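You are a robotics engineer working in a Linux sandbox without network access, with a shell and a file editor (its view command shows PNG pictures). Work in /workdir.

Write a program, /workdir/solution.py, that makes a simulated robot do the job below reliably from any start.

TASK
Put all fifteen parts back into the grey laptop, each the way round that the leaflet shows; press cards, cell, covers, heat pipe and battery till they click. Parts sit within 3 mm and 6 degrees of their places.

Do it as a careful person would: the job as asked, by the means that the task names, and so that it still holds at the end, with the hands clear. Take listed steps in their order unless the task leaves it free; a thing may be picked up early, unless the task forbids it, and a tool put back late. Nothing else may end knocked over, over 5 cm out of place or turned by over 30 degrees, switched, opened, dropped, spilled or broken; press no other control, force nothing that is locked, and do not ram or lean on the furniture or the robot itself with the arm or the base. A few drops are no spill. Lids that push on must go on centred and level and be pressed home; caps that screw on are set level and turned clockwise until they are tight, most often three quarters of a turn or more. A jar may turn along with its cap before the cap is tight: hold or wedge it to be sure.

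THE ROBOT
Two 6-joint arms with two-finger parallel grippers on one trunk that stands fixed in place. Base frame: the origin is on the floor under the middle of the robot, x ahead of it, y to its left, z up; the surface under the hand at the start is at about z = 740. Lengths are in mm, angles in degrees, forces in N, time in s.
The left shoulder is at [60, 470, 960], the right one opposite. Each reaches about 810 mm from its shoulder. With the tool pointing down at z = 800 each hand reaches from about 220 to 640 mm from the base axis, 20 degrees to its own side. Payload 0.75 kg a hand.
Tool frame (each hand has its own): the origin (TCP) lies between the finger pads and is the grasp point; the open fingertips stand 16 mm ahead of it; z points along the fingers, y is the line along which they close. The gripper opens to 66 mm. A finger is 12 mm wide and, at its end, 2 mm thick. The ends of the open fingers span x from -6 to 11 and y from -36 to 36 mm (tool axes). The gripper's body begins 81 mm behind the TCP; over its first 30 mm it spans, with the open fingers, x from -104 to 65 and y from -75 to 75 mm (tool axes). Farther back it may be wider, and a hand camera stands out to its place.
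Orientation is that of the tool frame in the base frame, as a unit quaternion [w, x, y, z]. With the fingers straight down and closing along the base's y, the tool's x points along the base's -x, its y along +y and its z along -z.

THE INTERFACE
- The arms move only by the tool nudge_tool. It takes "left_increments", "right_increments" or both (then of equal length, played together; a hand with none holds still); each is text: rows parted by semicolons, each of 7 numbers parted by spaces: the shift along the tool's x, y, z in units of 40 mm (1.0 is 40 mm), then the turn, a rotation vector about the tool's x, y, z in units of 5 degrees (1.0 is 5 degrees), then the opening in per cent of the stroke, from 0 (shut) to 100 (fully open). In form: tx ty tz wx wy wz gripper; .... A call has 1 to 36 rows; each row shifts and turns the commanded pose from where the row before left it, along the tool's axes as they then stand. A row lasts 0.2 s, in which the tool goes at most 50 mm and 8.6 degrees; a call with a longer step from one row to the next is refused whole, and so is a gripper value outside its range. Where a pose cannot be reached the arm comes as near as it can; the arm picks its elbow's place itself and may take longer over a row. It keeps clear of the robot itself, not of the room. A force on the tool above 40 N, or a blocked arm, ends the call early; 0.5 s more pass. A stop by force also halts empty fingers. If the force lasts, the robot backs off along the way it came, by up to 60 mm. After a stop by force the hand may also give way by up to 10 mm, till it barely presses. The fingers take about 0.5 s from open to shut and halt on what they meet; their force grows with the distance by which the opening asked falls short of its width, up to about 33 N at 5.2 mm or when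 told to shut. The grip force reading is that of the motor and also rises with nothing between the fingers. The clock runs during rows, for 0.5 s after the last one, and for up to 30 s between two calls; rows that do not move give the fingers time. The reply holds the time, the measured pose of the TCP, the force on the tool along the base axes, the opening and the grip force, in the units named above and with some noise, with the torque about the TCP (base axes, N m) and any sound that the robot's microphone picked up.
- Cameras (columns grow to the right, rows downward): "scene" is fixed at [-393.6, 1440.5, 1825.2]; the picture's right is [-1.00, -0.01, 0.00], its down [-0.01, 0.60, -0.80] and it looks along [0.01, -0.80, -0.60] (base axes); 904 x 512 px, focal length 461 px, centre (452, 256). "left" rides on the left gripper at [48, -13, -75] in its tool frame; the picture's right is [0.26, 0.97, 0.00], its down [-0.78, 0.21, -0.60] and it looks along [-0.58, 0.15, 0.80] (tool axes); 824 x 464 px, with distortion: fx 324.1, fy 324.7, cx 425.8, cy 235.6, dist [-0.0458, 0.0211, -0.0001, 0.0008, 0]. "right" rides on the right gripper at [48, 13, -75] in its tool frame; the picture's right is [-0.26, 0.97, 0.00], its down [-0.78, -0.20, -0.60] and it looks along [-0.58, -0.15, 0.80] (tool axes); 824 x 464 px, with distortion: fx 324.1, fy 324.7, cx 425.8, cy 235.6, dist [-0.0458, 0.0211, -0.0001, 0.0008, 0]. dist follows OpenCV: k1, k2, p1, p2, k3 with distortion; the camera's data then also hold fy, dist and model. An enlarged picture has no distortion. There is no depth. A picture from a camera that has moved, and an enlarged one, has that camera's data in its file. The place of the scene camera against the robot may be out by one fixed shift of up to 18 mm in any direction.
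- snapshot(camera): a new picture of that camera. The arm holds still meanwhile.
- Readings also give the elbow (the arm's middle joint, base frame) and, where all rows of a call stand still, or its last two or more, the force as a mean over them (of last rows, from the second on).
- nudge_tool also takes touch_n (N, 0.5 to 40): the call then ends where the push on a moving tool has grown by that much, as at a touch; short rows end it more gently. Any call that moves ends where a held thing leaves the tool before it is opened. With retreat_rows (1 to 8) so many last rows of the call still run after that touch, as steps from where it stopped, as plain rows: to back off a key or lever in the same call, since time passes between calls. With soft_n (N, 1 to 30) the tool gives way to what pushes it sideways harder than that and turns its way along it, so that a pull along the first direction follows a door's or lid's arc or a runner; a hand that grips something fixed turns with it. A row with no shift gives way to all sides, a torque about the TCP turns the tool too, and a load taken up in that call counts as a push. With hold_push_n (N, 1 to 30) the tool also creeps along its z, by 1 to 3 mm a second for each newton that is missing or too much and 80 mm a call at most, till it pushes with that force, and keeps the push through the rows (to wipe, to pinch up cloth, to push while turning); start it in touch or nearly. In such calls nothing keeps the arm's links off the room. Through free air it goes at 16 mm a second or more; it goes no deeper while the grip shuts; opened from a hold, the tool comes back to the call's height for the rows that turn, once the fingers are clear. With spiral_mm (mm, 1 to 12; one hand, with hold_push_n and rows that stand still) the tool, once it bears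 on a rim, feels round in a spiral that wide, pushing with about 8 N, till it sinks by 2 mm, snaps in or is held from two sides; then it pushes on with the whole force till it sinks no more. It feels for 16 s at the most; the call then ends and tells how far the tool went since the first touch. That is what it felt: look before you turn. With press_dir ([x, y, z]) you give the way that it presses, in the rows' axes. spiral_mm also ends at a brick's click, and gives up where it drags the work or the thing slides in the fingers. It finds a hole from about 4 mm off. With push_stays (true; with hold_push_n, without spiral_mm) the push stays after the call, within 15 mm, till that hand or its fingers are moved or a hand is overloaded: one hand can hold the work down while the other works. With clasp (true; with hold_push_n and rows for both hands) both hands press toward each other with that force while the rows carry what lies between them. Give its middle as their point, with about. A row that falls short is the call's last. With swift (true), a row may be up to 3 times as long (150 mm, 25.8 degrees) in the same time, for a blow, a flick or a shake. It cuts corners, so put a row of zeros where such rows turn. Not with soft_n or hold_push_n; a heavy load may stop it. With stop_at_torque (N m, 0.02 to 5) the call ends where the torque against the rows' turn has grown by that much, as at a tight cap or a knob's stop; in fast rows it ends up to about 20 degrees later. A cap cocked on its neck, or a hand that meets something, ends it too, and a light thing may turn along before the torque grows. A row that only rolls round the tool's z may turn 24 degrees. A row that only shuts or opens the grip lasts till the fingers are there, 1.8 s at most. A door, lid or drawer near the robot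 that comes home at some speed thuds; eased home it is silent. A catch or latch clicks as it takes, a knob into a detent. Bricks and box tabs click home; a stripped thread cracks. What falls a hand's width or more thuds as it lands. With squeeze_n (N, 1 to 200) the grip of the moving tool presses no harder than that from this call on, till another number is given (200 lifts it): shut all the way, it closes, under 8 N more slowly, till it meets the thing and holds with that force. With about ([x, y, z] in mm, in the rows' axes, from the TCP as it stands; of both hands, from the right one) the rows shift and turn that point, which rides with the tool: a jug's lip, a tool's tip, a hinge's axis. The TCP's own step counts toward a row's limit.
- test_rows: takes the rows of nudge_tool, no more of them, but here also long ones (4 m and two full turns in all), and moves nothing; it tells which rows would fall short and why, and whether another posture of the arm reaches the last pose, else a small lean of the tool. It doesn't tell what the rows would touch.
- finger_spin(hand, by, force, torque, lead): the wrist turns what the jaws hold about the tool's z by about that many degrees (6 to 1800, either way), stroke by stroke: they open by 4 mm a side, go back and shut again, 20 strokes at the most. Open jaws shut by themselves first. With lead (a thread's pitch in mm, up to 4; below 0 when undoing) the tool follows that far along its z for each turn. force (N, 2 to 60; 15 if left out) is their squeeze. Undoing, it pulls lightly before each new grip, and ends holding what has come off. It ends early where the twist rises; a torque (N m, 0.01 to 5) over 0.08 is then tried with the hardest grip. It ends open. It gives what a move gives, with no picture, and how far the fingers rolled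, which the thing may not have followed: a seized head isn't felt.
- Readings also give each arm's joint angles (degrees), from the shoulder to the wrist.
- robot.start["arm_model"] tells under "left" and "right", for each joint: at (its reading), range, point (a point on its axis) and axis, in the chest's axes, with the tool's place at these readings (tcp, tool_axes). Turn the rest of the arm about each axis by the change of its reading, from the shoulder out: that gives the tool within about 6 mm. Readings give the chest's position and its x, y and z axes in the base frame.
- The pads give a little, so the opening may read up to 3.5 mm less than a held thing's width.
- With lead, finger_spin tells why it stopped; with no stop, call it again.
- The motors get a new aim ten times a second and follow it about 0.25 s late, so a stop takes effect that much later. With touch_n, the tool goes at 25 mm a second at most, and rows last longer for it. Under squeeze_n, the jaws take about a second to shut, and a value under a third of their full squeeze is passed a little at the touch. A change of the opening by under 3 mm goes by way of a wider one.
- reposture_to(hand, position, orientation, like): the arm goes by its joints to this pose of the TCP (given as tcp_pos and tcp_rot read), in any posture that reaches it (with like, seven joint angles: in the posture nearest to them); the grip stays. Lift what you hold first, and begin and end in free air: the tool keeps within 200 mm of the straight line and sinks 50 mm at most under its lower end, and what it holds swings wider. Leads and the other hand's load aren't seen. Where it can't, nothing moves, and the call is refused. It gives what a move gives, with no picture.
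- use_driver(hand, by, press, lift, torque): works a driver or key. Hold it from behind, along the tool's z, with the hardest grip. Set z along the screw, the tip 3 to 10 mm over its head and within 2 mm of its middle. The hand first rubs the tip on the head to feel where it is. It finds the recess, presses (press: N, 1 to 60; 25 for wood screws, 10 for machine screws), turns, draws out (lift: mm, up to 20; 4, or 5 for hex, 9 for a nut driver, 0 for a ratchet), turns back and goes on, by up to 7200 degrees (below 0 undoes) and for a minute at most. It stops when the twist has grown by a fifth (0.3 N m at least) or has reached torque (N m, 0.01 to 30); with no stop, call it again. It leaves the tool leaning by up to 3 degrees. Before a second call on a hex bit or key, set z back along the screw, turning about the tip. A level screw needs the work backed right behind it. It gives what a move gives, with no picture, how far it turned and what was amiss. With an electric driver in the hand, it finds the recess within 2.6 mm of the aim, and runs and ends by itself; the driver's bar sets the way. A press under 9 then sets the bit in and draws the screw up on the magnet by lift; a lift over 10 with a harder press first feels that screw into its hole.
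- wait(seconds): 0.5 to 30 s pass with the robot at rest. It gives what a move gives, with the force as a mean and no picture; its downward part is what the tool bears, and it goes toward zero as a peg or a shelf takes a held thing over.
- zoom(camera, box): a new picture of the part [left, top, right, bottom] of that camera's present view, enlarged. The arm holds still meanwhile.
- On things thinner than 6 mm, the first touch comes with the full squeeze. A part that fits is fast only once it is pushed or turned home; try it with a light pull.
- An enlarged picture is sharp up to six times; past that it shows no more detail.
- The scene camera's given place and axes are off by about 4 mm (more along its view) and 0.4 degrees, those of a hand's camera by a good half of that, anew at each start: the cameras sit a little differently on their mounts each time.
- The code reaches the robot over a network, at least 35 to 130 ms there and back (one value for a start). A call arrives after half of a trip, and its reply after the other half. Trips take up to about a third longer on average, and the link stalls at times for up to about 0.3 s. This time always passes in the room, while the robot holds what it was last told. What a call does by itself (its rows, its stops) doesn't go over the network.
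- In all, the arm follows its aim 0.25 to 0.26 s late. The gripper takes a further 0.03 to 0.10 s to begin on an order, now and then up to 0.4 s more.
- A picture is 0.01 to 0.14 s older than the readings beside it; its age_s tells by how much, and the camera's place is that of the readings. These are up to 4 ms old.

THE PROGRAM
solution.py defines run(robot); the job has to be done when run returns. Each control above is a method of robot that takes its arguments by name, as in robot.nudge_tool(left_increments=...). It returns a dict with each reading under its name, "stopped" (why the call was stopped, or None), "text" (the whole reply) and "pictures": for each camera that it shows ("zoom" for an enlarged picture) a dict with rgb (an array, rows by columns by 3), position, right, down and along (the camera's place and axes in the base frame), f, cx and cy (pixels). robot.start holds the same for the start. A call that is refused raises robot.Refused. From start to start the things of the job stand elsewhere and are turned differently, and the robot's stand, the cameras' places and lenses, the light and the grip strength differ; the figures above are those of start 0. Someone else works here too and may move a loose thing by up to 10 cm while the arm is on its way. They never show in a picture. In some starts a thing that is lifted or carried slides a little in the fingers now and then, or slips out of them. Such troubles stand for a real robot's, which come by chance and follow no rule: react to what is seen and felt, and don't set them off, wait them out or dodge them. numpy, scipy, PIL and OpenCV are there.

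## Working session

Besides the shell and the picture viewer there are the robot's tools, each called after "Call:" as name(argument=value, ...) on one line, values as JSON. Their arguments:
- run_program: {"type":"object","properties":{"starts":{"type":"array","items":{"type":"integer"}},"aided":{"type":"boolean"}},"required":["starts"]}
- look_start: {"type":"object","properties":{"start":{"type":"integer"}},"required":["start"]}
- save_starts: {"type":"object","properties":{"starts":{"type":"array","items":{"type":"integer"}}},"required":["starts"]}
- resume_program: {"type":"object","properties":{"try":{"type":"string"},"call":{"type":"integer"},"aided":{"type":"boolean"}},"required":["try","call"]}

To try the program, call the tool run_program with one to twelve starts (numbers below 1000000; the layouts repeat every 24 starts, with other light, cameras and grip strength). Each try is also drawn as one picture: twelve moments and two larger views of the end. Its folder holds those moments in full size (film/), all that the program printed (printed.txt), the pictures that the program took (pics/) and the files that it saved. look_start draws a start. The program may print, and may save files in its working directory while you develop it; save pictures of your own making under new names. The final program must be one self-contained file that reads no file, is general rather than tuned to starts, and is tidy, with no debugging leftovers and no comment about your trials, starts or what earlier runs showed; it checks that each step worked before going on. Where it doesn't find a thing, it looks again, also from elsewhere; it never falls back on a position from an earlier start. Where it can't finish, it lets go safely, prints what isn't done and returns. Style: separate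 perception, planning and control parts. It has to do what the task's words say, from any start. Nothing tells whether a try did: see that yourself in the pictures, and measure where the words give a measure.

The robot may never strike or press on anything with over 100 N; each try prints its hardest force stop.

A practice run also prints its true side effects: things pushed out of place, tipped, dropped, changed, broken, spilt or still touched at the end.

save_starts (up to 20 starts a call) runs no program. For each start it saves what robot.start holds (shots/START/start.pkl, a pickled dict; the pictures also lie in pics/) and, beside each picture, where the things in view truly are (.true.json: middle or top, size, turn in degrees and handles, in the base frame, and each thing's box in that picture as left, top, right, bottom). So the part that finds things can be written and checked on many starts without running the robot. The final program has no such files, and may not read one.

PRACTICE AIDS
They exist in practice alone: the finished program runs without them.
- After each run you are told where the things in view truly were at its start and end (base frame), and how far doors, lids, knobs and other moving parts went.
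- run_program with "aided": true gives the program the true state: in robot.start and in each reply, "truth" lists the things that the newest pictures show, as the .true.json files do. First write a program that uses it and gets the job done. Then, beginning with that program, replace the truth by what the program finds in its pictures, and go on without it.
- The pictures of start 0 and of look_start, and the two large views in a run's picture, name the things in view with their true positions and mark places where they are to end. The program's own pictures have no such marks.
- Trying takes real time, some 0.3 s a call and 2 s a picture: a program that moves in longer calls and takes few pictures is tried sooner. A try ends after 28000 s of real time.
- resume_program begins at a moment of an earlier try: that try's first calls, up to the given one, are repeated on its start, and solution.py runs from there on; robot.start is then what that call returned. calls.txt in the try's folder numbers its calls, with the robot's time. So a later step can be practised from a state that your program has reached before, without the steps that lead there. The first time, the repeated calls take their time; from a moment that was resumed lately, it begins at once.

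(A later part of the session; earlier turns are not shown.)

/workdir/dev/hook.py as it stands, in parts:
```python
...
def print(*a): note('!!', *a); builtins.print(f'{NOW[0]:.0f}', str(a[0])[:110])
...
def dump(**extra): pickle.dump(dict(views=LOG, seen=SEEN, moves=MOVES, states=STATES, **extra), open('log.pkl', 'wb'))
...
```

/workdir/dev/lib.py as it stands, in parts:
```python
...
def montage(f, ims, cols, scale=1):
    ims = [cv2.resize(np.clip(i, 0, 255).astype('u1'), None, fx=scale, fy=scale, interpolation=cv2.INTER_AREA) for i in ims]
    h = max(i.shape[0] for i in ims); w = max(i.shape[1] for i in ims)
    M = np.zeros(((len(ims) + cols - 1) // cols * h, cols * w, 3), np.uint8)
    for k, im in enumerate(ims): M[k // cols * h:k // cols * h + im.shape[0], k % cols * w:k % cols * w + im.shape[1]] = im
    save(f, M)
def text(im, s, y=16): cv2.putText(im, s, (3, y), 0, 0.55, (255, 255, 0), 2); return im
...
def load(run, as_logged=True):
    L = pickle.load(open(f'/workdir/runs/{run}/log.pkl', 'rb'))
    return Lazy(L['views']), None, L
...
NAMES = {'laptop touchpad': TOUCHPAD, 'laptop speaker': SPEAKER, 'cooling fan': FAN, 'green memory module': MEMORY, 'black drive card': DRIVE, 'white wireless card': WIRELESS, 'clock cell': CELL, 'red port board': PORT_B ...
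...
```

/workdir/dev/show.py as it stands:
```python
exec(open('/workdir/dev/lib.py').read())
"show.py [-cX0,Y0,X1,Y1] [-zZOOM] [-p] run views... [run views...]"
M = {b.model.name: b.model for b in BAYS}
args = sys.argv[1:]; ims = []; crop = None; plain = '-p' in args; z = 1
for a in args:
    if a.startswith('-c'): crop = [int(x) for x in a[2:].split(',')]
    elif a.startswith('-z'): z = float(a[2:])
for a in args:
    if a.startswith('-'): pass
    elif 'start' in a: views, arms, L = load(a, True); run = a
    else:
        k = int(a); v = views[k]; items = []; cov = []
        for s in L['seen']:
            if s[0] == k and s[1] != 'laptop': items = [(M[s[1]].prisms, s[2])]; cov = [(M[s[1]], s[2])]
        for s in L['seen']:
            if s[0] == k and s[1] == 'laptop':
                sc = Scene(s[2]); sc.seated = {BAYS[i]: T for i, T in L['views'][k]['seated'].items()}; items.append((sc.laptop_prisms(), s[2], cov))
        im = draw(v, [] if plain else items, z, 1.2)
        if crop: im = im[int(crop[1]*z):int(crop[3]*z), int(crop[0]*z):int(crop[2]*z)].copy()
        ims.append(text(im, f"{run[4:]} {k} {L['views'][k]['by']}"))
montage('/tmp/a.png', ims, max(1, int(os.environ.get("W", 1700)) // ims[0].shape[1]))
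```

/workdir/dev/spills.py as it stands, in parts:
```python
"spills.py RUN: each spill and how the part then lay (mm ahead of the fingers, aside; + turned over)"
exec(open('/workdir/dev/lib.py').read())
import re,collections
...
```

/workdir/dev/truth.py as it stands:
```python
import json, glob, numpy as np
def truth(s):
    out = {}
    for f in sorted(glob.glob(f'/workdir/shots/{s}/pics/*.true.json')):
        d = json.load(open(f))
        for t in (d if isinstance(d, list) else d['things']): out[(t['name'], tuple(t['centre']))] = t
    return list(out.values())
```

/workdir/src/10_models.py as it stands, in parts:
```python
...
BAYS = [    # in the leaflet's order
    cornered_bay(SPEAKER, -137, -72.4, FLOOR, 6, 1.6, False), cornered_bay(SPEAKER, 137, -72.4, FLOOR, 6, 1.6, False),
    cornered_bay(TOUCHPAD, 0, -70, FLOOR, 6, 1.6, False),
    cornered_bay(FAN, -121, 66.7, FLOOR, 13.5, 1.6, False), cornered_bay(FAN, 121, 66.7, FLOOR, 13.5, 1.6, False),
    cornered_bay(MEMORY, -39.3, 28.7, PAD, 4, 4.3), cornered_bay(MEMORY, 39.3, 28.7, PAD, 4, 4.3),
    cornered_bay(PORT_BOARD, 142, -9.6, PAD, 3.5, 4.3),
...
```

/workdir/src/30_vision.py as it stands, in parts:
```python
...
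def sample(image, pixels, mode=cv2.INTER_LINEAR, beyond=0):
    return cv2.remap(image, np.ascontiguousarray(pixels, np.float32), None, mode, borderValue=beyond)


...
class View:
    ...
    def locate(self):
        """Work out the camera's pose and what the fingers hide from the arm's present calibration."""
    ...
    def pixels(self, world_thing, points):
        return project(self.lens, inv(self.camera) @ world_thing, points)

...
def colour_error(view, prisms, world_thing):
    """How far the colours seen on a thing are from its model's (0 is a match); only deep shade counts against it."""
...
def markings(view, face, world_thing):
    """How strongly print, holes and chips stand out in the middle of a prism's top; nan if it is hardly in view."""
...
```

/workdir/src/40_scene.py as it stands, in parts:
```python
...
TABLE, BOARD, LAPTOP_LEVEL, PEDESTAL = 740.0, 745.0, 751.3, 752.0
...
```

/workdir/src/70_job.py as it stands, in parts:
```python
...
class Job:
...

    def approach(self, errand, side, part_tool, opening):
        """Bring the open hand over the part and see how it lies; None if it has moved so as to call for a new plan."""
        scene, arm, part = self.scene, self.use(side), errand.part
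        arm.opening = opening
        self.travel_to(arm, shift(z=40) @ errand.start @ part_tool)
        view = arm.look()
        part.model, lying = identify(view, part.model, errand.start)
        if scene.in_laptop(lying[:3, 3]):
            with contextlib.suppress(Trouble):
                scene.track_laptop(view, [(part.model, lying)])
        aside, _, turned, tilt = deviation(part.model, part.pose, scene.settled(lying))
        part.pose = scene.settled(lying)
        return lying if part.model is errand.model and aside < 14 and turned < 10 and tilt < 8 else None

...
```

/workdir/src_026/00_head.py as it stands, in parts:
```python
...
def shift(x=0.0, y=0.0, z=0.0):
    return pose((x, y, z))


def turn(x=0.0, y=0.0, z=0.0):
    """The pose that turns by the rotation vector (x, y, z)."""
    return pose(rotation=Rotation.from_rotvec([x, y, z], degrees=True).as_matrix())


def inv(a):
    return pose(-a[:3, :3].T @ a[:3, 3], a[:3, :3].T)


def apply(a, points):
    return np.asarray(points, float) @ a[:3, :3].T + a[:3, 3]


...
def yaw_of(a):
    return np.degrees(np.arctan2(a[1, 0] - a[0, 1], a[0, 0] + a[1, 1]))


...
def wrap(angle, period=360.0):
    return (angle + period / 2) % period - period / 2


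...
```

```bash
cd /workdir && python dev/spills.py 027 2>&1 | cut -c1-200 | head -150
```

```text
fan   ok  d113h73:-51,3 U113h74:-64,32 d113h84:-96,-78 U113h76:-55,-62 d113h94:-57,29 U113h76:-34,3 d106h90:-21,-4 U113h71:-21,-17 d113h68:-51,16 U113h71:-54,25
fan   BAD d113h92:-12,-78 d106h93:2,117 d113h76:-18,79 d113h74:-6,-73
memory m   ok  d113h61:-37,-1 U113h77:-40,6 d113h52:-30,8 U113h66:-44,7 d113h93:-55,-10 U113h93:-51,7 d113h69:-61,-2 d113h82:-58,2 U113h83:-36,-3 d105h91:-52,6 U113h76:-44,4
memory m   BAD U113h71:-26,28 U113h64:-22,31 U113h78:-23,45 U113h75:-34,4 U113h58:-12,-31 U113h68:14,-4 U113h85:-26,51 d106h91:-33,70 d113h76:1,34 U113h69:-4,-36 d113h53:-2,42
wireless   ok  d112h93:-21,6 U113h70:-21,19 d113h91:-52,30 U113h74:-59,60
wireless   BAD d113h88:-72,-3 d113h66:-78,-3 U113h78:-52,7 U113h73:-64,9 U113h78:-58,8 U113h72:-80,6 U113h75:-79,8 U113h74:-50,4 U113h72:-38,46 d113h93:-42,-4 d106h92:-90,5 d106h92:-101,8
clock ce   ok  d106h93:-8,-1 U113h69:-8,-2 d113h69:-12,-1 U113h73:-13,-4 d107h93:-9,0 U113h64:-9,-4 d108h92:-19,3 U113h69:-12,6 d104h92:-11,1 U113h71:-12,5 d106h92:-26,7
clock ce   BAD U113h74:-41,3 U113h70:-31,0 U113h74:-35,8E d108h91:-77,94E
shield   ok  d113h96:-54,-13 U113h96:-47,-7 d113h96:-53,-6 U113h96:-63,13 d113h96:-47,-17 U113h96:-67,-4 d113h96:-74,8 d113h96:-53,-9 U113h96:-45,1 d113h96:-57,-1 U113h96:-60,3 d113h96:-45,-11 d113h96
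shield   BAD 
heat spr   ok  d105h92:-48,4 U113h71:-46,5 U113h72:-44,-3 d107h92:-65,-34
heat spr   BAD d106h92:-62,-39 d106h92:-45,-2 d105h92:-56,-1 U113h72:-46,-41E
battery   ok  d113h113:-32,-4 U113h113:-34,-4
battery   BAD d106h116:-107,352 d106h116:-134,221
speaker   ok  d113h52:-25,-48 U113h79:-33,-5 d113h87:-49,20 U113h63:-18,5 d113h93:-51,6 U113h71:-40,5 d113h95:-47,3 U113h67:-38,-2 d111h93:-59,0 U113h71:-32,-5 d106h93:-39,2 U113h71:-31,0
speaker   BAD d106h92:-18,58 d106h93:-5,-52 U113h73:-37,-37 U113h96:24,18 U113h71:23,2 U113h75:-33,-32 d108h92:-3,36
touchpad   ok  d113h64:-46,-6 d105h66:-46,-9 d106h66:-46,5 U113h75:-47,5 d106h66:-37,-3
touchpad   BAD 
port boa   ok  d107h91:-67,-41 U113h75:-27,4
port boa   BAD U113h68:-2,49 U113h71:0,51 U113h79:32,-40 U113h71:-11,33 U113h73:-41,79 U113h71:-14,34 d108h92:-92,-15 d108h92:-93,-18
drive ca   ok  d106h88:-60,17 U113h62:-48,6
drive ca   BAD 
```

```bash
cd /workdir && for s in 50 54 69; do echo == $s; grep -n "FORCED flip touchpad" -A14 runs/027_start$s/notes.txt | grep -v "creep\|  laptop " | sed 's/  */ /g' | cut -c1-170 | head -14; done; for s in 52 63; do echo == $s;  grep -n "shield is no longer" -B7 runs/027_start$s/notes.txt | sed 's/  */ /g' | cut -c1-170 | head -24; done
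```

```text
== 50
86: 263.6 #132 FORCED flip touchpad
87- 263.6 #132 SPILL touchpad left at [677. 374. 806.] tilt 113 pitch -85 [ -6. 52. 92. 126. 62. -152.]
88- 274.3 #135 release at [668. 380. 828.] pitch -85 lowest 770 [-13.3, -2.3, 8.8]
89- 284.5 #139 TRUTH touchpad [([646.0, 408.0, 746.0], -42.0, 175)]
90- 284.5 #139 discover [44] 1 [] missing ['touchpad']
91- 287.1 #141 discover [45] 1 [] missing ['touchpad']
92- 290.2 #143 discover [46] 1 [] missing ['touchpad']
93- 293.1 #145 discover [47] 1 [] missing ['touchpad']
94- 293.1 #145 {'last_resort': True} discover [44, 45, 46, 47] 1 [] missing ['touchpad']
95- 293.1 #145 !! touchpad: FORCED flip
96- 300.5 #147 discover [48] 1 [] missing ['touchpad']
97- 303.4 #149 discover [49] 1 [] missing ['touchpad']
98- 306.5 #151 discover [50] 1 [] missing ['touchpad']
99- 309.7 #153 discover [51] 1 [] missing ['touchpad']
== 54
64: 188.6 #99 FORCED flip touchpad
65- 188.6 #99 SPILL touchpad left at [571. 517. 808.] tilt 105 pitch -88 [ -29. 51. 106. 110. 84. -158.]
66- 200.9 #102 release at [565. 521. 833.] pitch -88 lowest 762 [-9.8, -6.3, 8.5]
67- 211.2 #106 TRUTH touchpad [([542.0, 554.0, 745.0], -50.0, 177)]
68- 211.2 #106 discover [35] 1 [] missing ['touchpad']
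69- 214.0 #108 discover [36] 1 [] missing ['touchpad']
70- 216.9 #110 discover [37] 1 [] missing ['touchpad']
71- 220.1 #112 discover [38] 1 [] missing ['touchpad']
72- 220.1 #112 {'last_resort': True} discover [35, 36, 37, 38] 1 [] missing ['touchpad']
73- 220.1 #112 !! touchpad: FORCED flip
74- 227.5 #114 discover [39] 1 [] missing ['touchpad']
75- 230.0 #116 discover [40] 1 [] missing ['touchpad']
76- 232.8 #118 discover [41] 1 [] missing ['touchpad']
77- 236.1 #120 discover [42] 1 [] missing ['touchpad']
== 69
78: 200.8 #104 FORCED flip touchpad
79- 200.8 #104 SPILL touchpad left at [699. 520. 808.] tilt 106 pitch -88 [ -22. 63. 72. 112. 72. -139.]
80- 212.7 #107 release at [692. 525. 834.] pitch -88 lowest 763 [-11.2, -4.5, 7.4]
81- 221.6 #111 TRUTH touchpad [([672.0, 546.0, 742.0], -44.0, 180)]
82- 221.6 #111 discover [40] 1 [] missing ['touchpad']
83- 223.9 #113 discover [41] 1 [] missing ['touchpad']
84- 227.0 #115 discover [42] 1 [] missing ['touchpad']
85- 230.1 #117 discover [43] 1 [] missing ['touchpad']
86- 230.1 #117 {'last_resort': True} discover [40, 41, 42, 43] 1 [] missing ['touchpad']
87- 230.1 #117 !! touchpad: FORCED flip
88- 238.4 #119 discover [44] 1 [] missing ['touchpad']
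89- 240.6 #121 discover [45] 1 [] missing ['touchpad']
90- 243.6 #123 discover [46] 1 [] missing ['touchpad']
91- 246.6 #125 discover [47] 1 [] missing ['touchpad']
== 52
412- 781.9 #483 discover [143] 1 [] missing ['shield']
413- 781.9 #483 {'last_resort': True} discover [140, 141, 142, 143] 1 [('upturned shield', 414, -291, -40)] missing []
414- 781.9 #483 !! shield: FORCED flip
415- 781.9 #483 PICK upturned shield [ 414. -291. 746.] right cost 0.0 pitch 38 spin 0 width 40 at [-4. 0. 6.]
416- 795.9 #485 sight 144 0.51 782 [ 0.07 -1.28 -1.17] [ 0.97 -1.53 0.1 ] at [ 413.7 -292.6 744.3] tilt 1.8
417- 795.9 #485 sight 144 0.98 400 [ 0.06 -1.28 -1.18] [ 1.04 -1.52 0.1 ] at [ 413.6 -292.6 744.3] tilt 1.8
418- 795.9 #485 face 144 upturned shield False 0.110
419: 795.9 #485 !! shield: the upturned shield is no longer where it was
--
422- 808.6 #491 discover [147] 1 [] missing ['shield']
423- 812.5 #493 discover [148] 1 [] missing ['shield']
424- 812.5 #493 {'last_resort': True} discover [145, 146, 147, 148] 1 [('upturned shield', 413, -292, -40)] missing []
425- 812.5 #493 PICK upturned shield [ 413. -292. 745.] right cost 0.0 pitch 38 spin 0 width 40 at [-4. 0. 6.]
426- 824.7 #495 sight 149 0.52 782 [ 0.42 -1.11 -0.81] [ 0.94 -1.64 -0.07] at [ 413.8 -292.6 744.6] tilt 1.9
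427- 824.7 #495 sight 149 0.98 400 [ 0.43 -1.12 -0.81] [ 1.01 -1.62 -0.07] at [ 413.8 -292.6 744.6] tilt 1.9
428- 824.7 #495 face 149 upturned shield False 0.112
429: 824.7 #495 !! shield: the upturned shield is no longer where it was
--
432- 837.1 #501 discover [152] 1 [] missing ['shield']
433- 840.9 #503 discover [153] 1 [] missing ['shield']
434- 840.9 #503 {'last_resort': True} discover [150, 151, 152, 153] 1 [('upturned shield', 413, -291, -40)] missing []
435- 840.9 #503 PICK upturned shield [ 413. -291. 745.] right cost 0.0 pitch 38 spin 0 width 40 at [-4. 0. 6.]
436- 852.5 #505 sight 154 0.50 782 [ 0.57 -1.55 -0.75] [ 0.96 -1.64 -0.04] at [ 413.6 -292.6 744.5] tilt 1.9
437- 852.5 #505 sight 154 0.97 400 [ 0.55 -1.54 -0.76] [ 1.01 -1.66 -0.03] at [ 413.6 -292.6 744.5] tilt 1.9
== 63
509- 960.9 #574 face 181 upturned shield True 0.081
510- 960.9 #574 PICK upturned shield [ 645. -322. 747.] right cost 1.0 pitch 38 spin 0 width 40 at [-21. 0. 6.]
511- 964.9 #576 sight 182 0.54 782 [-0.67 0.5 -2.74] [-0.64 0.42 0.05] at [ 644.6 -321.6 744.4] tilt 0.8
512- 964.9 #576 PICK shield [ 645. -322. 746.] right cost 7.8 pitch 27 spin 0 width 40 at [-22. 0. 5.]
513- 970.7 #578 sight 183 0.49 646 [ 0.85 -0.46 -1.01] [-0.17 0.16 -0.11] at [ 645.4 -322.1 745.4] tilt 0.2
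514- 970.7 #578 sight 183 0.90 312 [ 0.82 -0.44 -1.17] [ 0.11 0.18 -0.1 ] at [ 645.4 -322. 745.2] tilt 0.2
515- 970.7 #578 face 183 upturned shield False 0.105
516: 970.7 #578 !! shield: the shield is no longer where it was
--
519- 989.5 #585 discover [186] 1 [] missing ['shield']
520- 993.7 #587 discover [187] 1 [] missing ['shield']
521- 993.7 #587 {'last_resort': True} discover [184, 185, 186, 187] 1 [('upturned shield', 647, -322, -20)] missing []
522- 993.7 #587 PICK upturned shield [ 647. -322. 747.] right cost 1.0 pitch 38 spin 0 width 40 at [-21. 0. 6.]
523-1012.3 #590 sight 188 0.51 717 [-1.41 -0.25 -1.73] [ 0.39 0.33 -0.36] at [ 645.5 -322.2 745.2] tilt 0.5
524-1012.3 #590 sight 188 0.90 337 [-1.41 -0.26 -1.66] [ 0.06 0.32 -0.33] at [ 645.5 -322.2 745.2] tilt 0.3
525-1012.3 #590 face 188 upturned shield False 0.092
526:1012.3 #590 !! shield: the upturned shield is no longer where it was
--
529-1031.6 #597 discover [191] 1 [] missing ['shield']
530-1036.0 #599 discover [192] 1 [] missing ['shield']
531-1036.0 #599 {'last_resort': True} discover [189, 190, 191, 192] 1 [('upturned shield', 646, -322, -20)] missing []
532-1036.0 #599 PICK upturned shield [ 646. -322. 742.] right cost 1.0 pitch 35 spin 0 width 40 at [-21. 0. 6.]
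533-1054.7 #602 sight 193 0.51 715 [-1.22 0.46 2.98] [-0.13 0.22 -0.22] at [ 645.2 -321.9 744.6] tilt 0.3
534-1054.7 #602 sight 193 0.91 341 [-1.21 0.45 2.98] [-0.01 0.22 -0.22] at [ 645.2 -321.9 744.6] tilt 0.2
```

```bash
cd /workdir && python dev/show.py -p 027_start50 44 027_start54 35 027_start69 40 027_start52 144 027_start63 181 183 && python - <<'E'
import cv2
im=cv2.imread('/tmp/a.png'); print(im.shape); cv2.imwrite('/tmp/a.png',cv2.resize(im,None,fx=0.8,fy=0.8,interpolation=cv2.INTER_AREA))
E
```

```text
Traceback (most recent call last):
  File "/workdir/dev/show.py", line 14, in <module>
    if s[0] == k and s[1] != 'laptop': items = [(M[s[1]].prisms, s[2])]; cov = [(M[s[1]], s[2])]
                                                 ~^^^^^^
KeyError: 'upturned shield'
```

View /tmp/a.png

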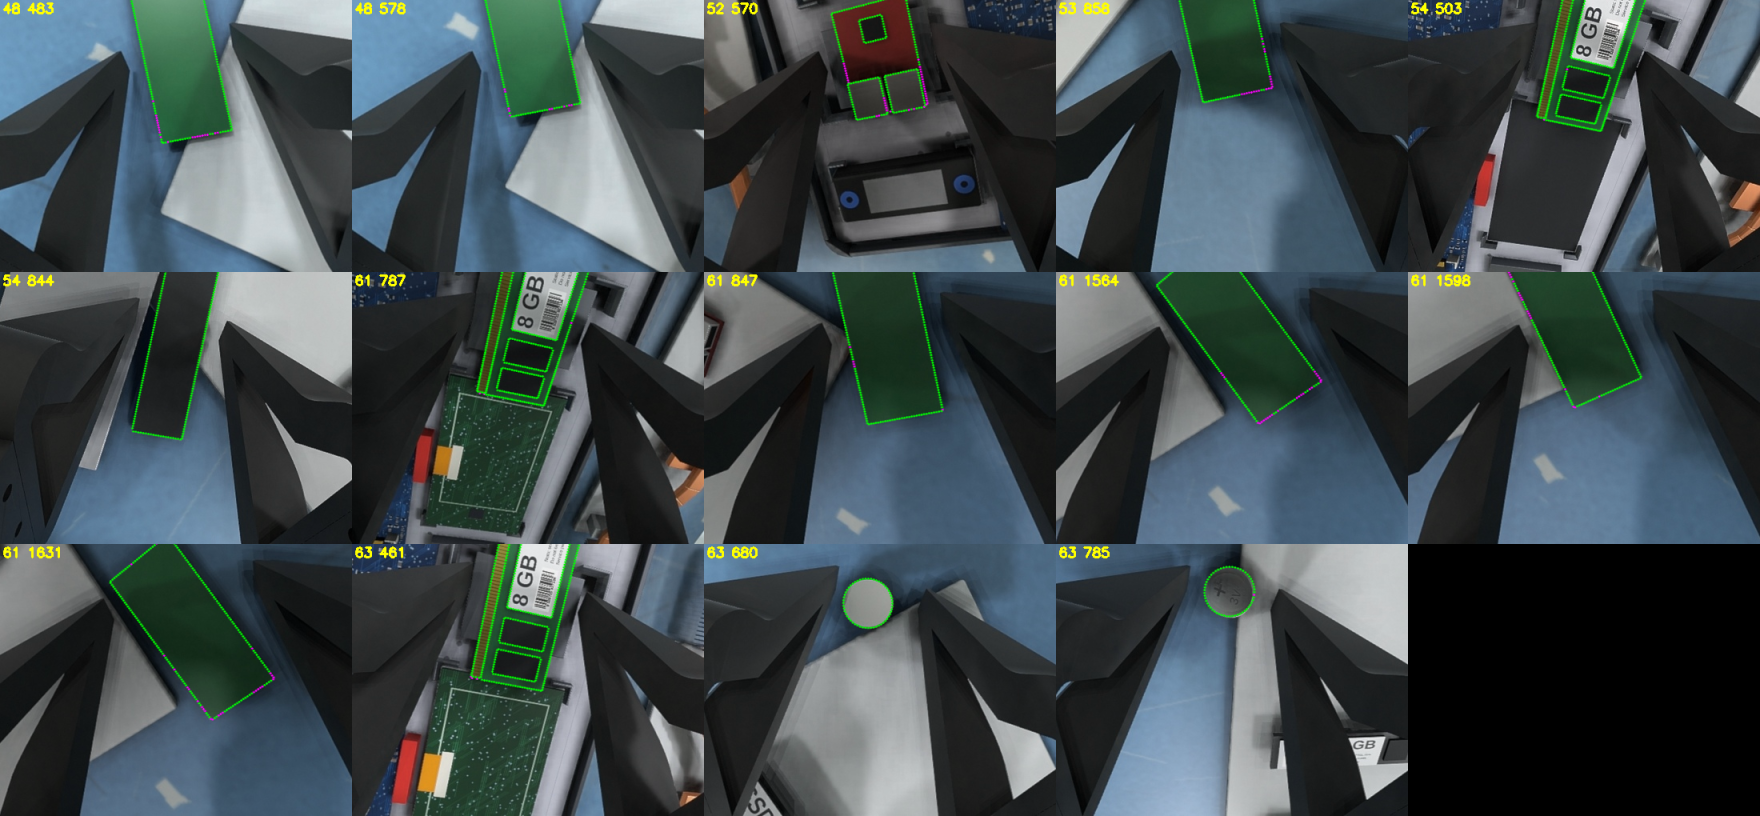

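```bash
cd /workdir && sed -i 's/^M = {b.model.name: b.model for b in BAYS}/M = {m.name: m for b in BAYS for m in b.model.faces}/' dev/show.py && python dev/show.py -p 027_start50 44 027_start54 35 027_start69 40 027_start52 144 027_start63 181 183 && python - <<'E'
import cv2
im=cv2.imread('/tmp/a.png'); print(im.shape); cv2.imwrite('/tmp/a.png',cv2.resize(im,None,fx=0.8,fy=0.8,interpolation=cv2.INTER_AREA))
E
```

```text
(1380, 1648, 3)
```

View /tmp/a.png

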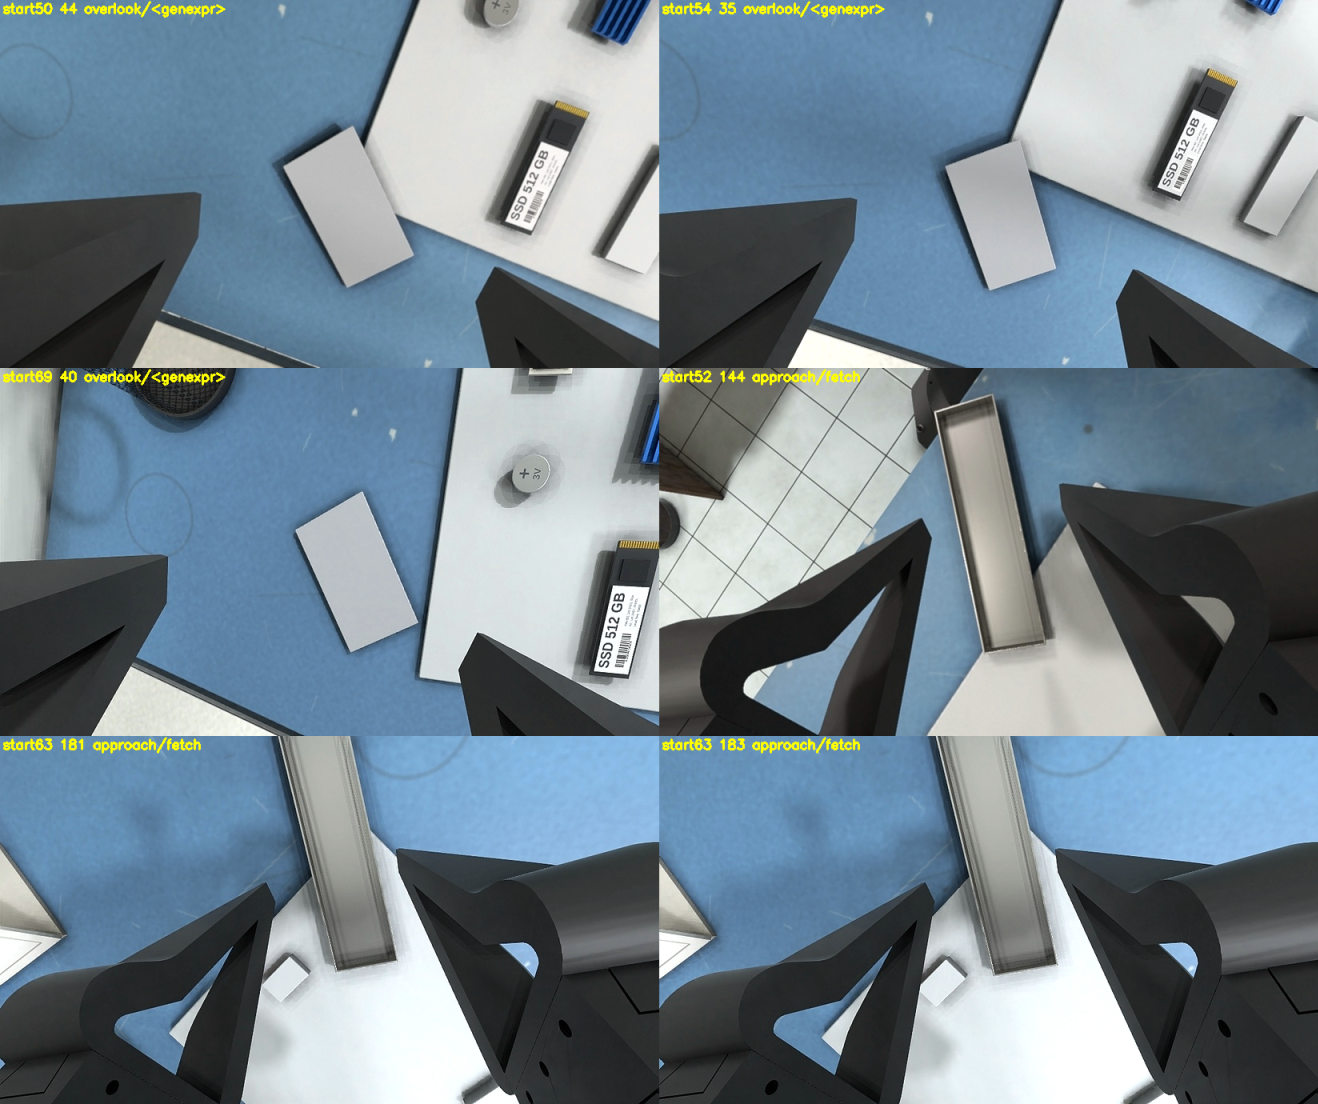

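```bash
cd /workdir && export OMP_NUM_THREADS=1 && cat > /tmp/t42.py <<'E'
exec(open('/workdir/dev/lib.py').read())
import collections
cv2.setNumThreads(1)
M = {m.name: m for b in BAYS for m in b.model.faces}
S=collections.defaultdict(list)
for d in sorted(glob.glob('/workdir/runs/027_start*'))+sorted(glob.glob('/workdir/runs/025_start*'))[:6]:
    run=os.path.basename(d); views,_,L=load(run)
    for k,l in enumerate(L['views']):
        if l['by'].startswith('approach'):
            ss=[s for s in L['seen'] if s[0]==k and s[1]!='laptop']
            if not ss: continue
            s=max(ss,key=lambda s:s[4])
            if s[4]<0.75: continue
            v=views[k]; m=M[s[1]]
            S[m.name].append((markings(v,m.prisms[0],s[2]),colour_error(v,m.prisms,s[2]),run[4:],k))
for n in sorted(S,key=lambda n:n.replace('upturned ','')+n):
    a=np.array([x[0] for x in S[n]]); c=np.array([x[1] for x in S[n]]); a=np.sort(a[~np.isnan(a)])
    print(f'{n:26s}',len(S[n]),len(a),a[:6].round(3),'..',a[-6:].round(3),'colour',np.percentile(c,[50,90,100]).round(2))
pickle.dump(dict(S),open('/tmp/marks.pkl','wb'))
E
time python /tmp/t42.py
```

```text
battery                    21 21 [0.27 0.27 0.28 0.32 0.33 0.34] .. [0.41 0.42 0.44 0.49 0.49 0.54] colour [0.06 0.09 0.14]
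upturned battery           1 1 [0.02] .. [0.02] colour [0.01 0.01 0.01]
clock cell                 44 44 [0.01 0.01 0.01 0.01 0.01 0.01] .. [0.23 0.24 0.25 0.26 0.27 0.27] colour [0.03 0.06 0.08]
drive card                 20 20 [0.33 0.35 0.46 0.5  0.53 0.55] .. [0.64 0.67 0.77 0.78 0.82 0.89] colour [0.06 0.08 0.12]
upturned drive card        2 2 [0.01 0.01] .. [0.01 0.01] colour [0.03 0.03 0.03]
fan                        56 56 [0.56 0.62 0.64 0.68 0.73 0.74] .. [1.04 1.07 1.07 1.08 1.13 1.18] colour [0.05 0.08 0.15]
upturned fan               5 5 [0.01 0.02 0.02 0.02 0.02] .. [0.01 0.02 0.02 0.02 0.02] colour [0.02 0.03 0.03]
heat pipe                  33 33 [0.11 0.11 0.11 0.11 0.13 0.13] .. [0.2  0.2  0.2  0.2  0.22 0.23] colour [0.02 0.03 0.04]
heat spreader              23 23 [0.17 0.17 0.18 0.2  0.25 0.26] .. [0.34 0.34 0.35 0.36 0.37 0.44] colour [0.05 0.08 0.1 ]
upturned heat spreader     5 5 [0.01 0.01 0.01 0.01 0.01] .. [0.01 0.01 0.01 0.01 0.01] colour [0.05 0.06 0.06]
memory module              70 70 [0.25 0.26 0.26 0.27 0.29 0.3 ] .. [0.7  0.75 0.75 0.75 0.75 0.78] colour [0.12 0.15 0.17]
upturned memory module     29 29 [0.01 0.01 0.01 0.01 0.01 0.01] .. [0.01 0.01 0.01 0.02 0.02 0.03] colour [0.03 0.06 0.07]
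port board                 25 25 [0.18 0.21 0.21 0.21 0.22 0.22] .. [0.32 0.33 0.34 0.35 0.37 0.42] colour [0.08 0.15 0.18]
upturned port board        12 12 [0.01 0.01 0.01 0.01 0.01 0.01] .. [0.01 0.01 0.01 0.01 0.01 0.01] colour [0.02 0.02 0.03]
shield                     25 25 [0.24 0.26 0.27 0.31 0.32 0.34] .. [0.44 0.45 0.47 0.49 0.5  0.51] colour [0.02 0.03 0.06]
upturned shield            30 30 [0.06 0.06 0.06 0.06 0.06 0.06] .. [0.11 0.11 0.11 0.12 0.12 0.13] colour [0.02 0.04 0.06]
speaker                    49 49 [0.16 0.16 0.16 0.16 0.16 0.16] .. [0.17 0.17 0.17 0.17 0.18 0.19] colour [0.04 0.05 0.12]
upturned speaker           11 11 [0.02 0.02 0.02 0.02 0.02 0.02] .. [0.02 0.02 0.02 0.02 0.02 0.02] colour [0.02 0.02 0.03]
touchpad                   19 19 [0.19 0.21 0.21 0.21 0.21 0.21] .. [0.22 0.22 0.22 0.22 0.22 0.22] colour [0.05 0.06 0.08]
upturned touchpad          7 7 [0.01 0.01 0.01 0.01 0.02 0.02] .. [0.01 0.01 0.01 0.02 0.02 0.02] colour [0.13 0.16 0.19]
upturned wireless card     9 9 [0. 0. 0. 0. 0. 0.] .. [0.   0.   0.   0.   0.   0.01] colour [0.02 0.02 0.02]
wireless card              30 30 [0.26 0.26 0.27 0.29 0.3  0.37] .. [0.54 0.61 0.65 0.72 0.73 0.75] colour [0.04 0.05 0.1 ]
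real	0m11.558s
user	0m10.833s
sys	0m0.657s
```

```bash
cd /workdir && cat dev/truth.py; python - <<'E'
exec(open('/workdir/dev/lib.py').read())
print([t['name'] for t in truth(0)])
for s in range(0,24):
    T=truth(s); lap=[t for t in T if 'laptop' in t['name'] and t['size'][0]>200][0]; L=shift(*lap['centre'][:2])@turn(z=lap['yaw'])
    print(s,lap['yaw'],[(t['name'][:12],apply(inv(L),t['centre'])[:2].round().tolist(),t['size'],round(wrap(t['yaw']-lap['yaw']))) for t in T if t['name'] not in NAMES and t is not lap and ('tray' in t['name'] or 'board' in t['name'] or 'mat' in t['name'])])
E
```

```text
import json, glob, numpy as np
def truth(s):
    out = {}
    for f in sorted(glob.glob(f'/workdir/shots/{s}/pics/*.true.json')):
        d = json.load(open(f))
        for t in (d if isinstance(d, list) else d['things']): out[(t['name'], tuple(t['centre']))] = t
    return list(out.values())
['laptop touchpad', 'laptop speaker', 'laptop speaker', 'cooling fan', 'cooling fan', 'green memory module', 'green memory module', 'black drive card', 'white wireless card', 'clock cell', 'red port board', 'copper heat pipe', 'blue heat spreader', 'perforated shield', 'slim battery', 'wide parts board']Traceback (most recent call last):
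  File "<stdin>", line 4, in <module>
IndexError: list index out of range
```

```bash
cd /workdir && python - <<'E'
exec(open('/workdir/dev/lib.py').read())
LAP={0:(447,30),1:(497,-20),2:(547,-70),3:(497,-20),4:(597,30),5:(547,-20),6:(447,80),7:(447,130),8:(497,-20),9:(497,-20),10:(497,30),11:(447,30),12:(497,80),13:(547,130),14:(547,-20),15:(497,80),16:(447,30),17:(497,-70),18:(447,80),19:(497,30),20:(447,30),21:(497,80),22:(447,-20),23:(547,30)}
for s in range(0,24):
    T=truth(s)
    print(s,[(t['name'][:12],[t['centre'][0]-LAP[s][0],t['centre'][1]-LAP[s][1],t['centre'][2]],t['size'],t['yaw']) for t in T if t['name'] not in NAMES])
E
```

```text
0 [('wide parts b', [-31.0, 348.0, 746.0], [236.0, 320.0, 12.0], -91.0)]
1 [('wide parts b', [-47.0, 325.0, 746.0], [236.0, 320.0, 12.0], -90.0)]
2 [('pipe rest', [-184.0, 44.0, 747.0], [190.0, 56.0, 15.0], -98.0)]
3 [('pipe rest', [-182.0, 6.0, 747.0], [190.0, 56.0, 15.0], -98.0)]
4 [('wide parts b', [-65.0, 350.0, 746.0], [236.0, 320.0, 12.0], -88.0)]
5 [('pipe rest', [-187.0, 49.0, 747.0], [190.0, 56.0, 15.0], -90.0)]
6 [('pipe rest', [-178.0, -35.0, 747.0], [190.0, 56.0, 15.0], -91.0)]
7 [('pipe rest', [-174.0, 8.0, 747.0], [190.0, 56.0, 15.0], -97.0)]
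8 [('wide parts b', [-24.0, 376.0, 746.0], [236.0, 320.0, 12.0], -88.0)]
9 [('wide parts b', [-67.0, 322.0, 746.0], [236.0, 320.0, 12.0], -91.0)]
10 [('pipe rest', [-182.0, 22.0, 747.0], [190.0, 56.0, 15.0], -85.0)]
11 [('wide parts b', [-17.0, 350.0, 746.0], [236.0, 320.0, 12.0], -105.0)]
12 [('wide parts b', [-47.0, 325.0, 746.0], [236.0, 320.0, 12.0], -90.0)]
13 [('pipe rest', [-192.0, -14.0, 747.0], [190.0, 56.0, 15.0], -93.0)]
14 [('pipe rest', [-186.0, -16.0, 747.0], [190.0, 56.0, 15.0], -95.0), ('wide parts b', [-47.0, 325.0, 746.0], [236.0, 320.0, 12.0], -90.0)]
15 [('pipe rest', [-177.0, 14.0, 747.0], [190.0, 56.0, 15.0], -88.0)]
16 [('wide parts b', [-52.0, 318.0, 746.0], [236.0, 320.0, 12.0], -88.0), ('pipe rest', [-186.0, 12.0, 747.0], [190.0, 56.0, 15.0], -84.0)]
17 [('pipe rest', [-204.0, 25.0, 747.0], [190.0, 56.0, 15.0], -88.0)]
18 [('pipe rest', [-178.0, 17.0, 747.0], [190.0, 56.0, 15.0], -92.0)]
19 [('touchpad bra', [-82.0, -860.0, 756.0], [128.0, 40.0, 8.0], -92.0)]
20 [('wide parts b', [-28.0, 336.0, 746.0], [236.0, 320.0, 12.0], -77.0)]
21 [('pipe rest', [-174.0, -14.0, 747.0], [190.0, 56.0, 15.0], -95.0)]
22 [('pipe rest', [-185.0, -38.0, 747.0], [190.0, 56.0, 15.0], -88.0), ('wide parts b', [-47.0, 325.0, 746.0], [236.0, 320.0, 12.0], -90.0)]
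23 [('pipe rest', [-175.0, 3.0, 747.0], [190.0, 56.0, 15.0], -89.0)]
```

View /workdir/start0/pics/000_scene.png

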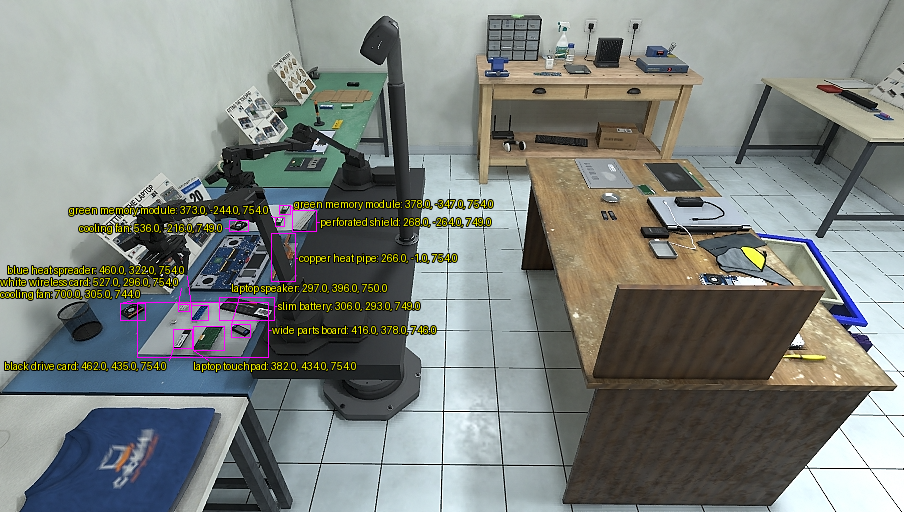

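```bash
cd /workdir && export OMP_NUM_THREADS=1 && cat > /tmp/t43.py <<'E'
exec(open('/workdir/dev/lib.py').read())
ims=[]
for run in ['025_start105','025_start107','025_start110','025_start116']:
    views,_,L=load(run); st=L['states'][0]
    ks=[k for k,l in enumerate(L['views']) if l['by'].startswith('overlook')][:15]
    us,vs=np.arange(-600,600,1.5),np.arange(300,-300,-1.5)
    lap=shift(*st['laptop'][:2,3],BOARD)@turn(z=yaw_of(st['laptop']))
    acc=[]
    for k in ks:
        v=views[k]; a=st['arms'][v.arm.side]; v.arm.offsets=a['offsets']; v.arm.mount=a['mount']; v.locate()
        px=v.pixels(lap,np.dstack([*np.meshgrid(us,vs),np.zeros((len(vs),len(us)))]))
        im=sample(v.image,px); m=sample(1-v.hidden,px,cv2.INTER_NEAREST)
        acc.append(np.where(m[...,None]>0,im,np.nan))
    im=np.nan_to_num(np.nanmedian(np.array(acc),0)).astype('u1').copy()
    for u in range(-600,601,100): cv2.line(im,(int((u+600)/1.5),0),(int((u+600)/1.5),8),(255,255,0))
    ims.append(text(im,run))
montage('/tmp/a.png',ims,2)
E
python /tmp/t43.py 2>&1 | grep -v -i warn
```

```text
Traceback (most recent call last):
  File "/tmp/t43.py", line 4, in <module>
    views,_,L=load(run); st=L['states'][0]
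              ~~~~^^^^^
  File "<string>", line 36, in load
FileNotFoundError: [Errno 2] No such file or directory: '/workdir/runs/025_start105/log.pkl'
```

View /tmp/a.png

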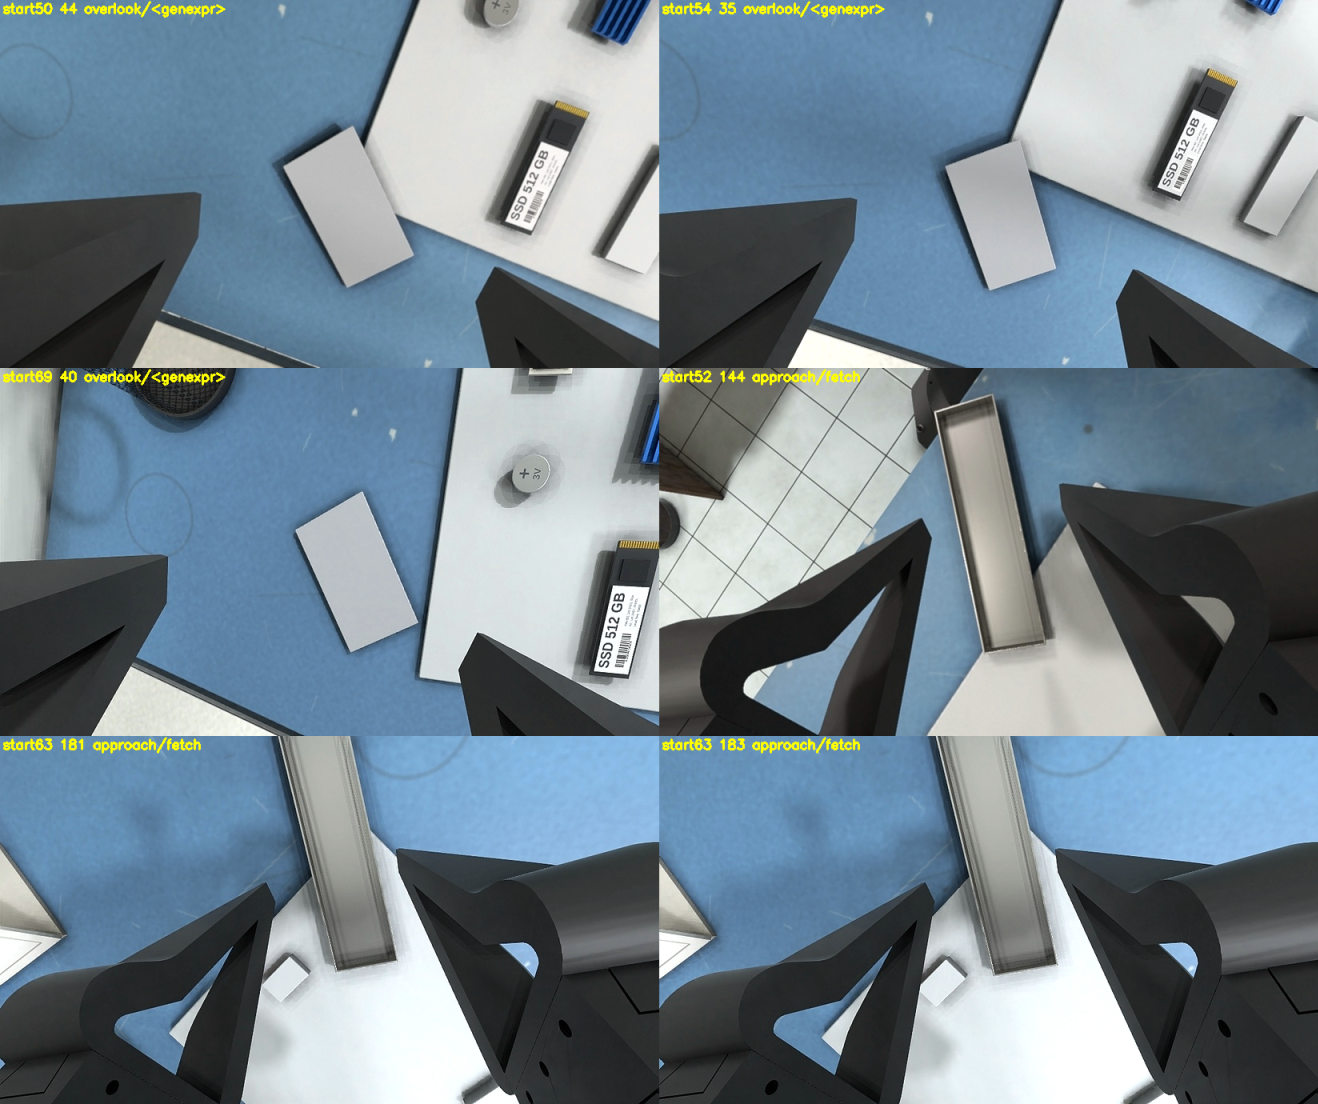

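```bash
cd /workdir && export OMP_NUM_THREADS=1 && ls runs | grep "02[4-7]" | tr '\n' ' '; sed -i "s/\['025_start105','025_start107','025_start110','025_start116'\]/[os.path.basename(d) for d in sorted(glob.glob('\/workdir\/runs\/025_start*'))[:12:3]]/" /tmp/t43.py; rm /tmp/a.png; python /tmp/t43.py 2>&1 | grep -v -i warn
```

```text
024_start100 024_start101 024_start102 024_start103 024_start104 024_start105 024_start118 024_start142 024_start96 024_start97 024_start98 024_start99 025_start106 025_start107 025_start108 025_start109 025_start110 025_start111 025_start112 025_start113 025_start114 025_start115 025_start116 025_start142 026_start48 026_start49 026_start50 026_start52 026_start53 026_start55 026_start61 026_start62 026_start63 026_start65 026_start68 026_start71 027_start48 027_start49 027_start50 027_start52 027_start53 027_start54 027_start55 027_start61 027_start63 027_start66 027_start69 027_start71   im=np.nan_to_num(np.nanmedian(np.array(acc),0)).astype('u1').copy()
```

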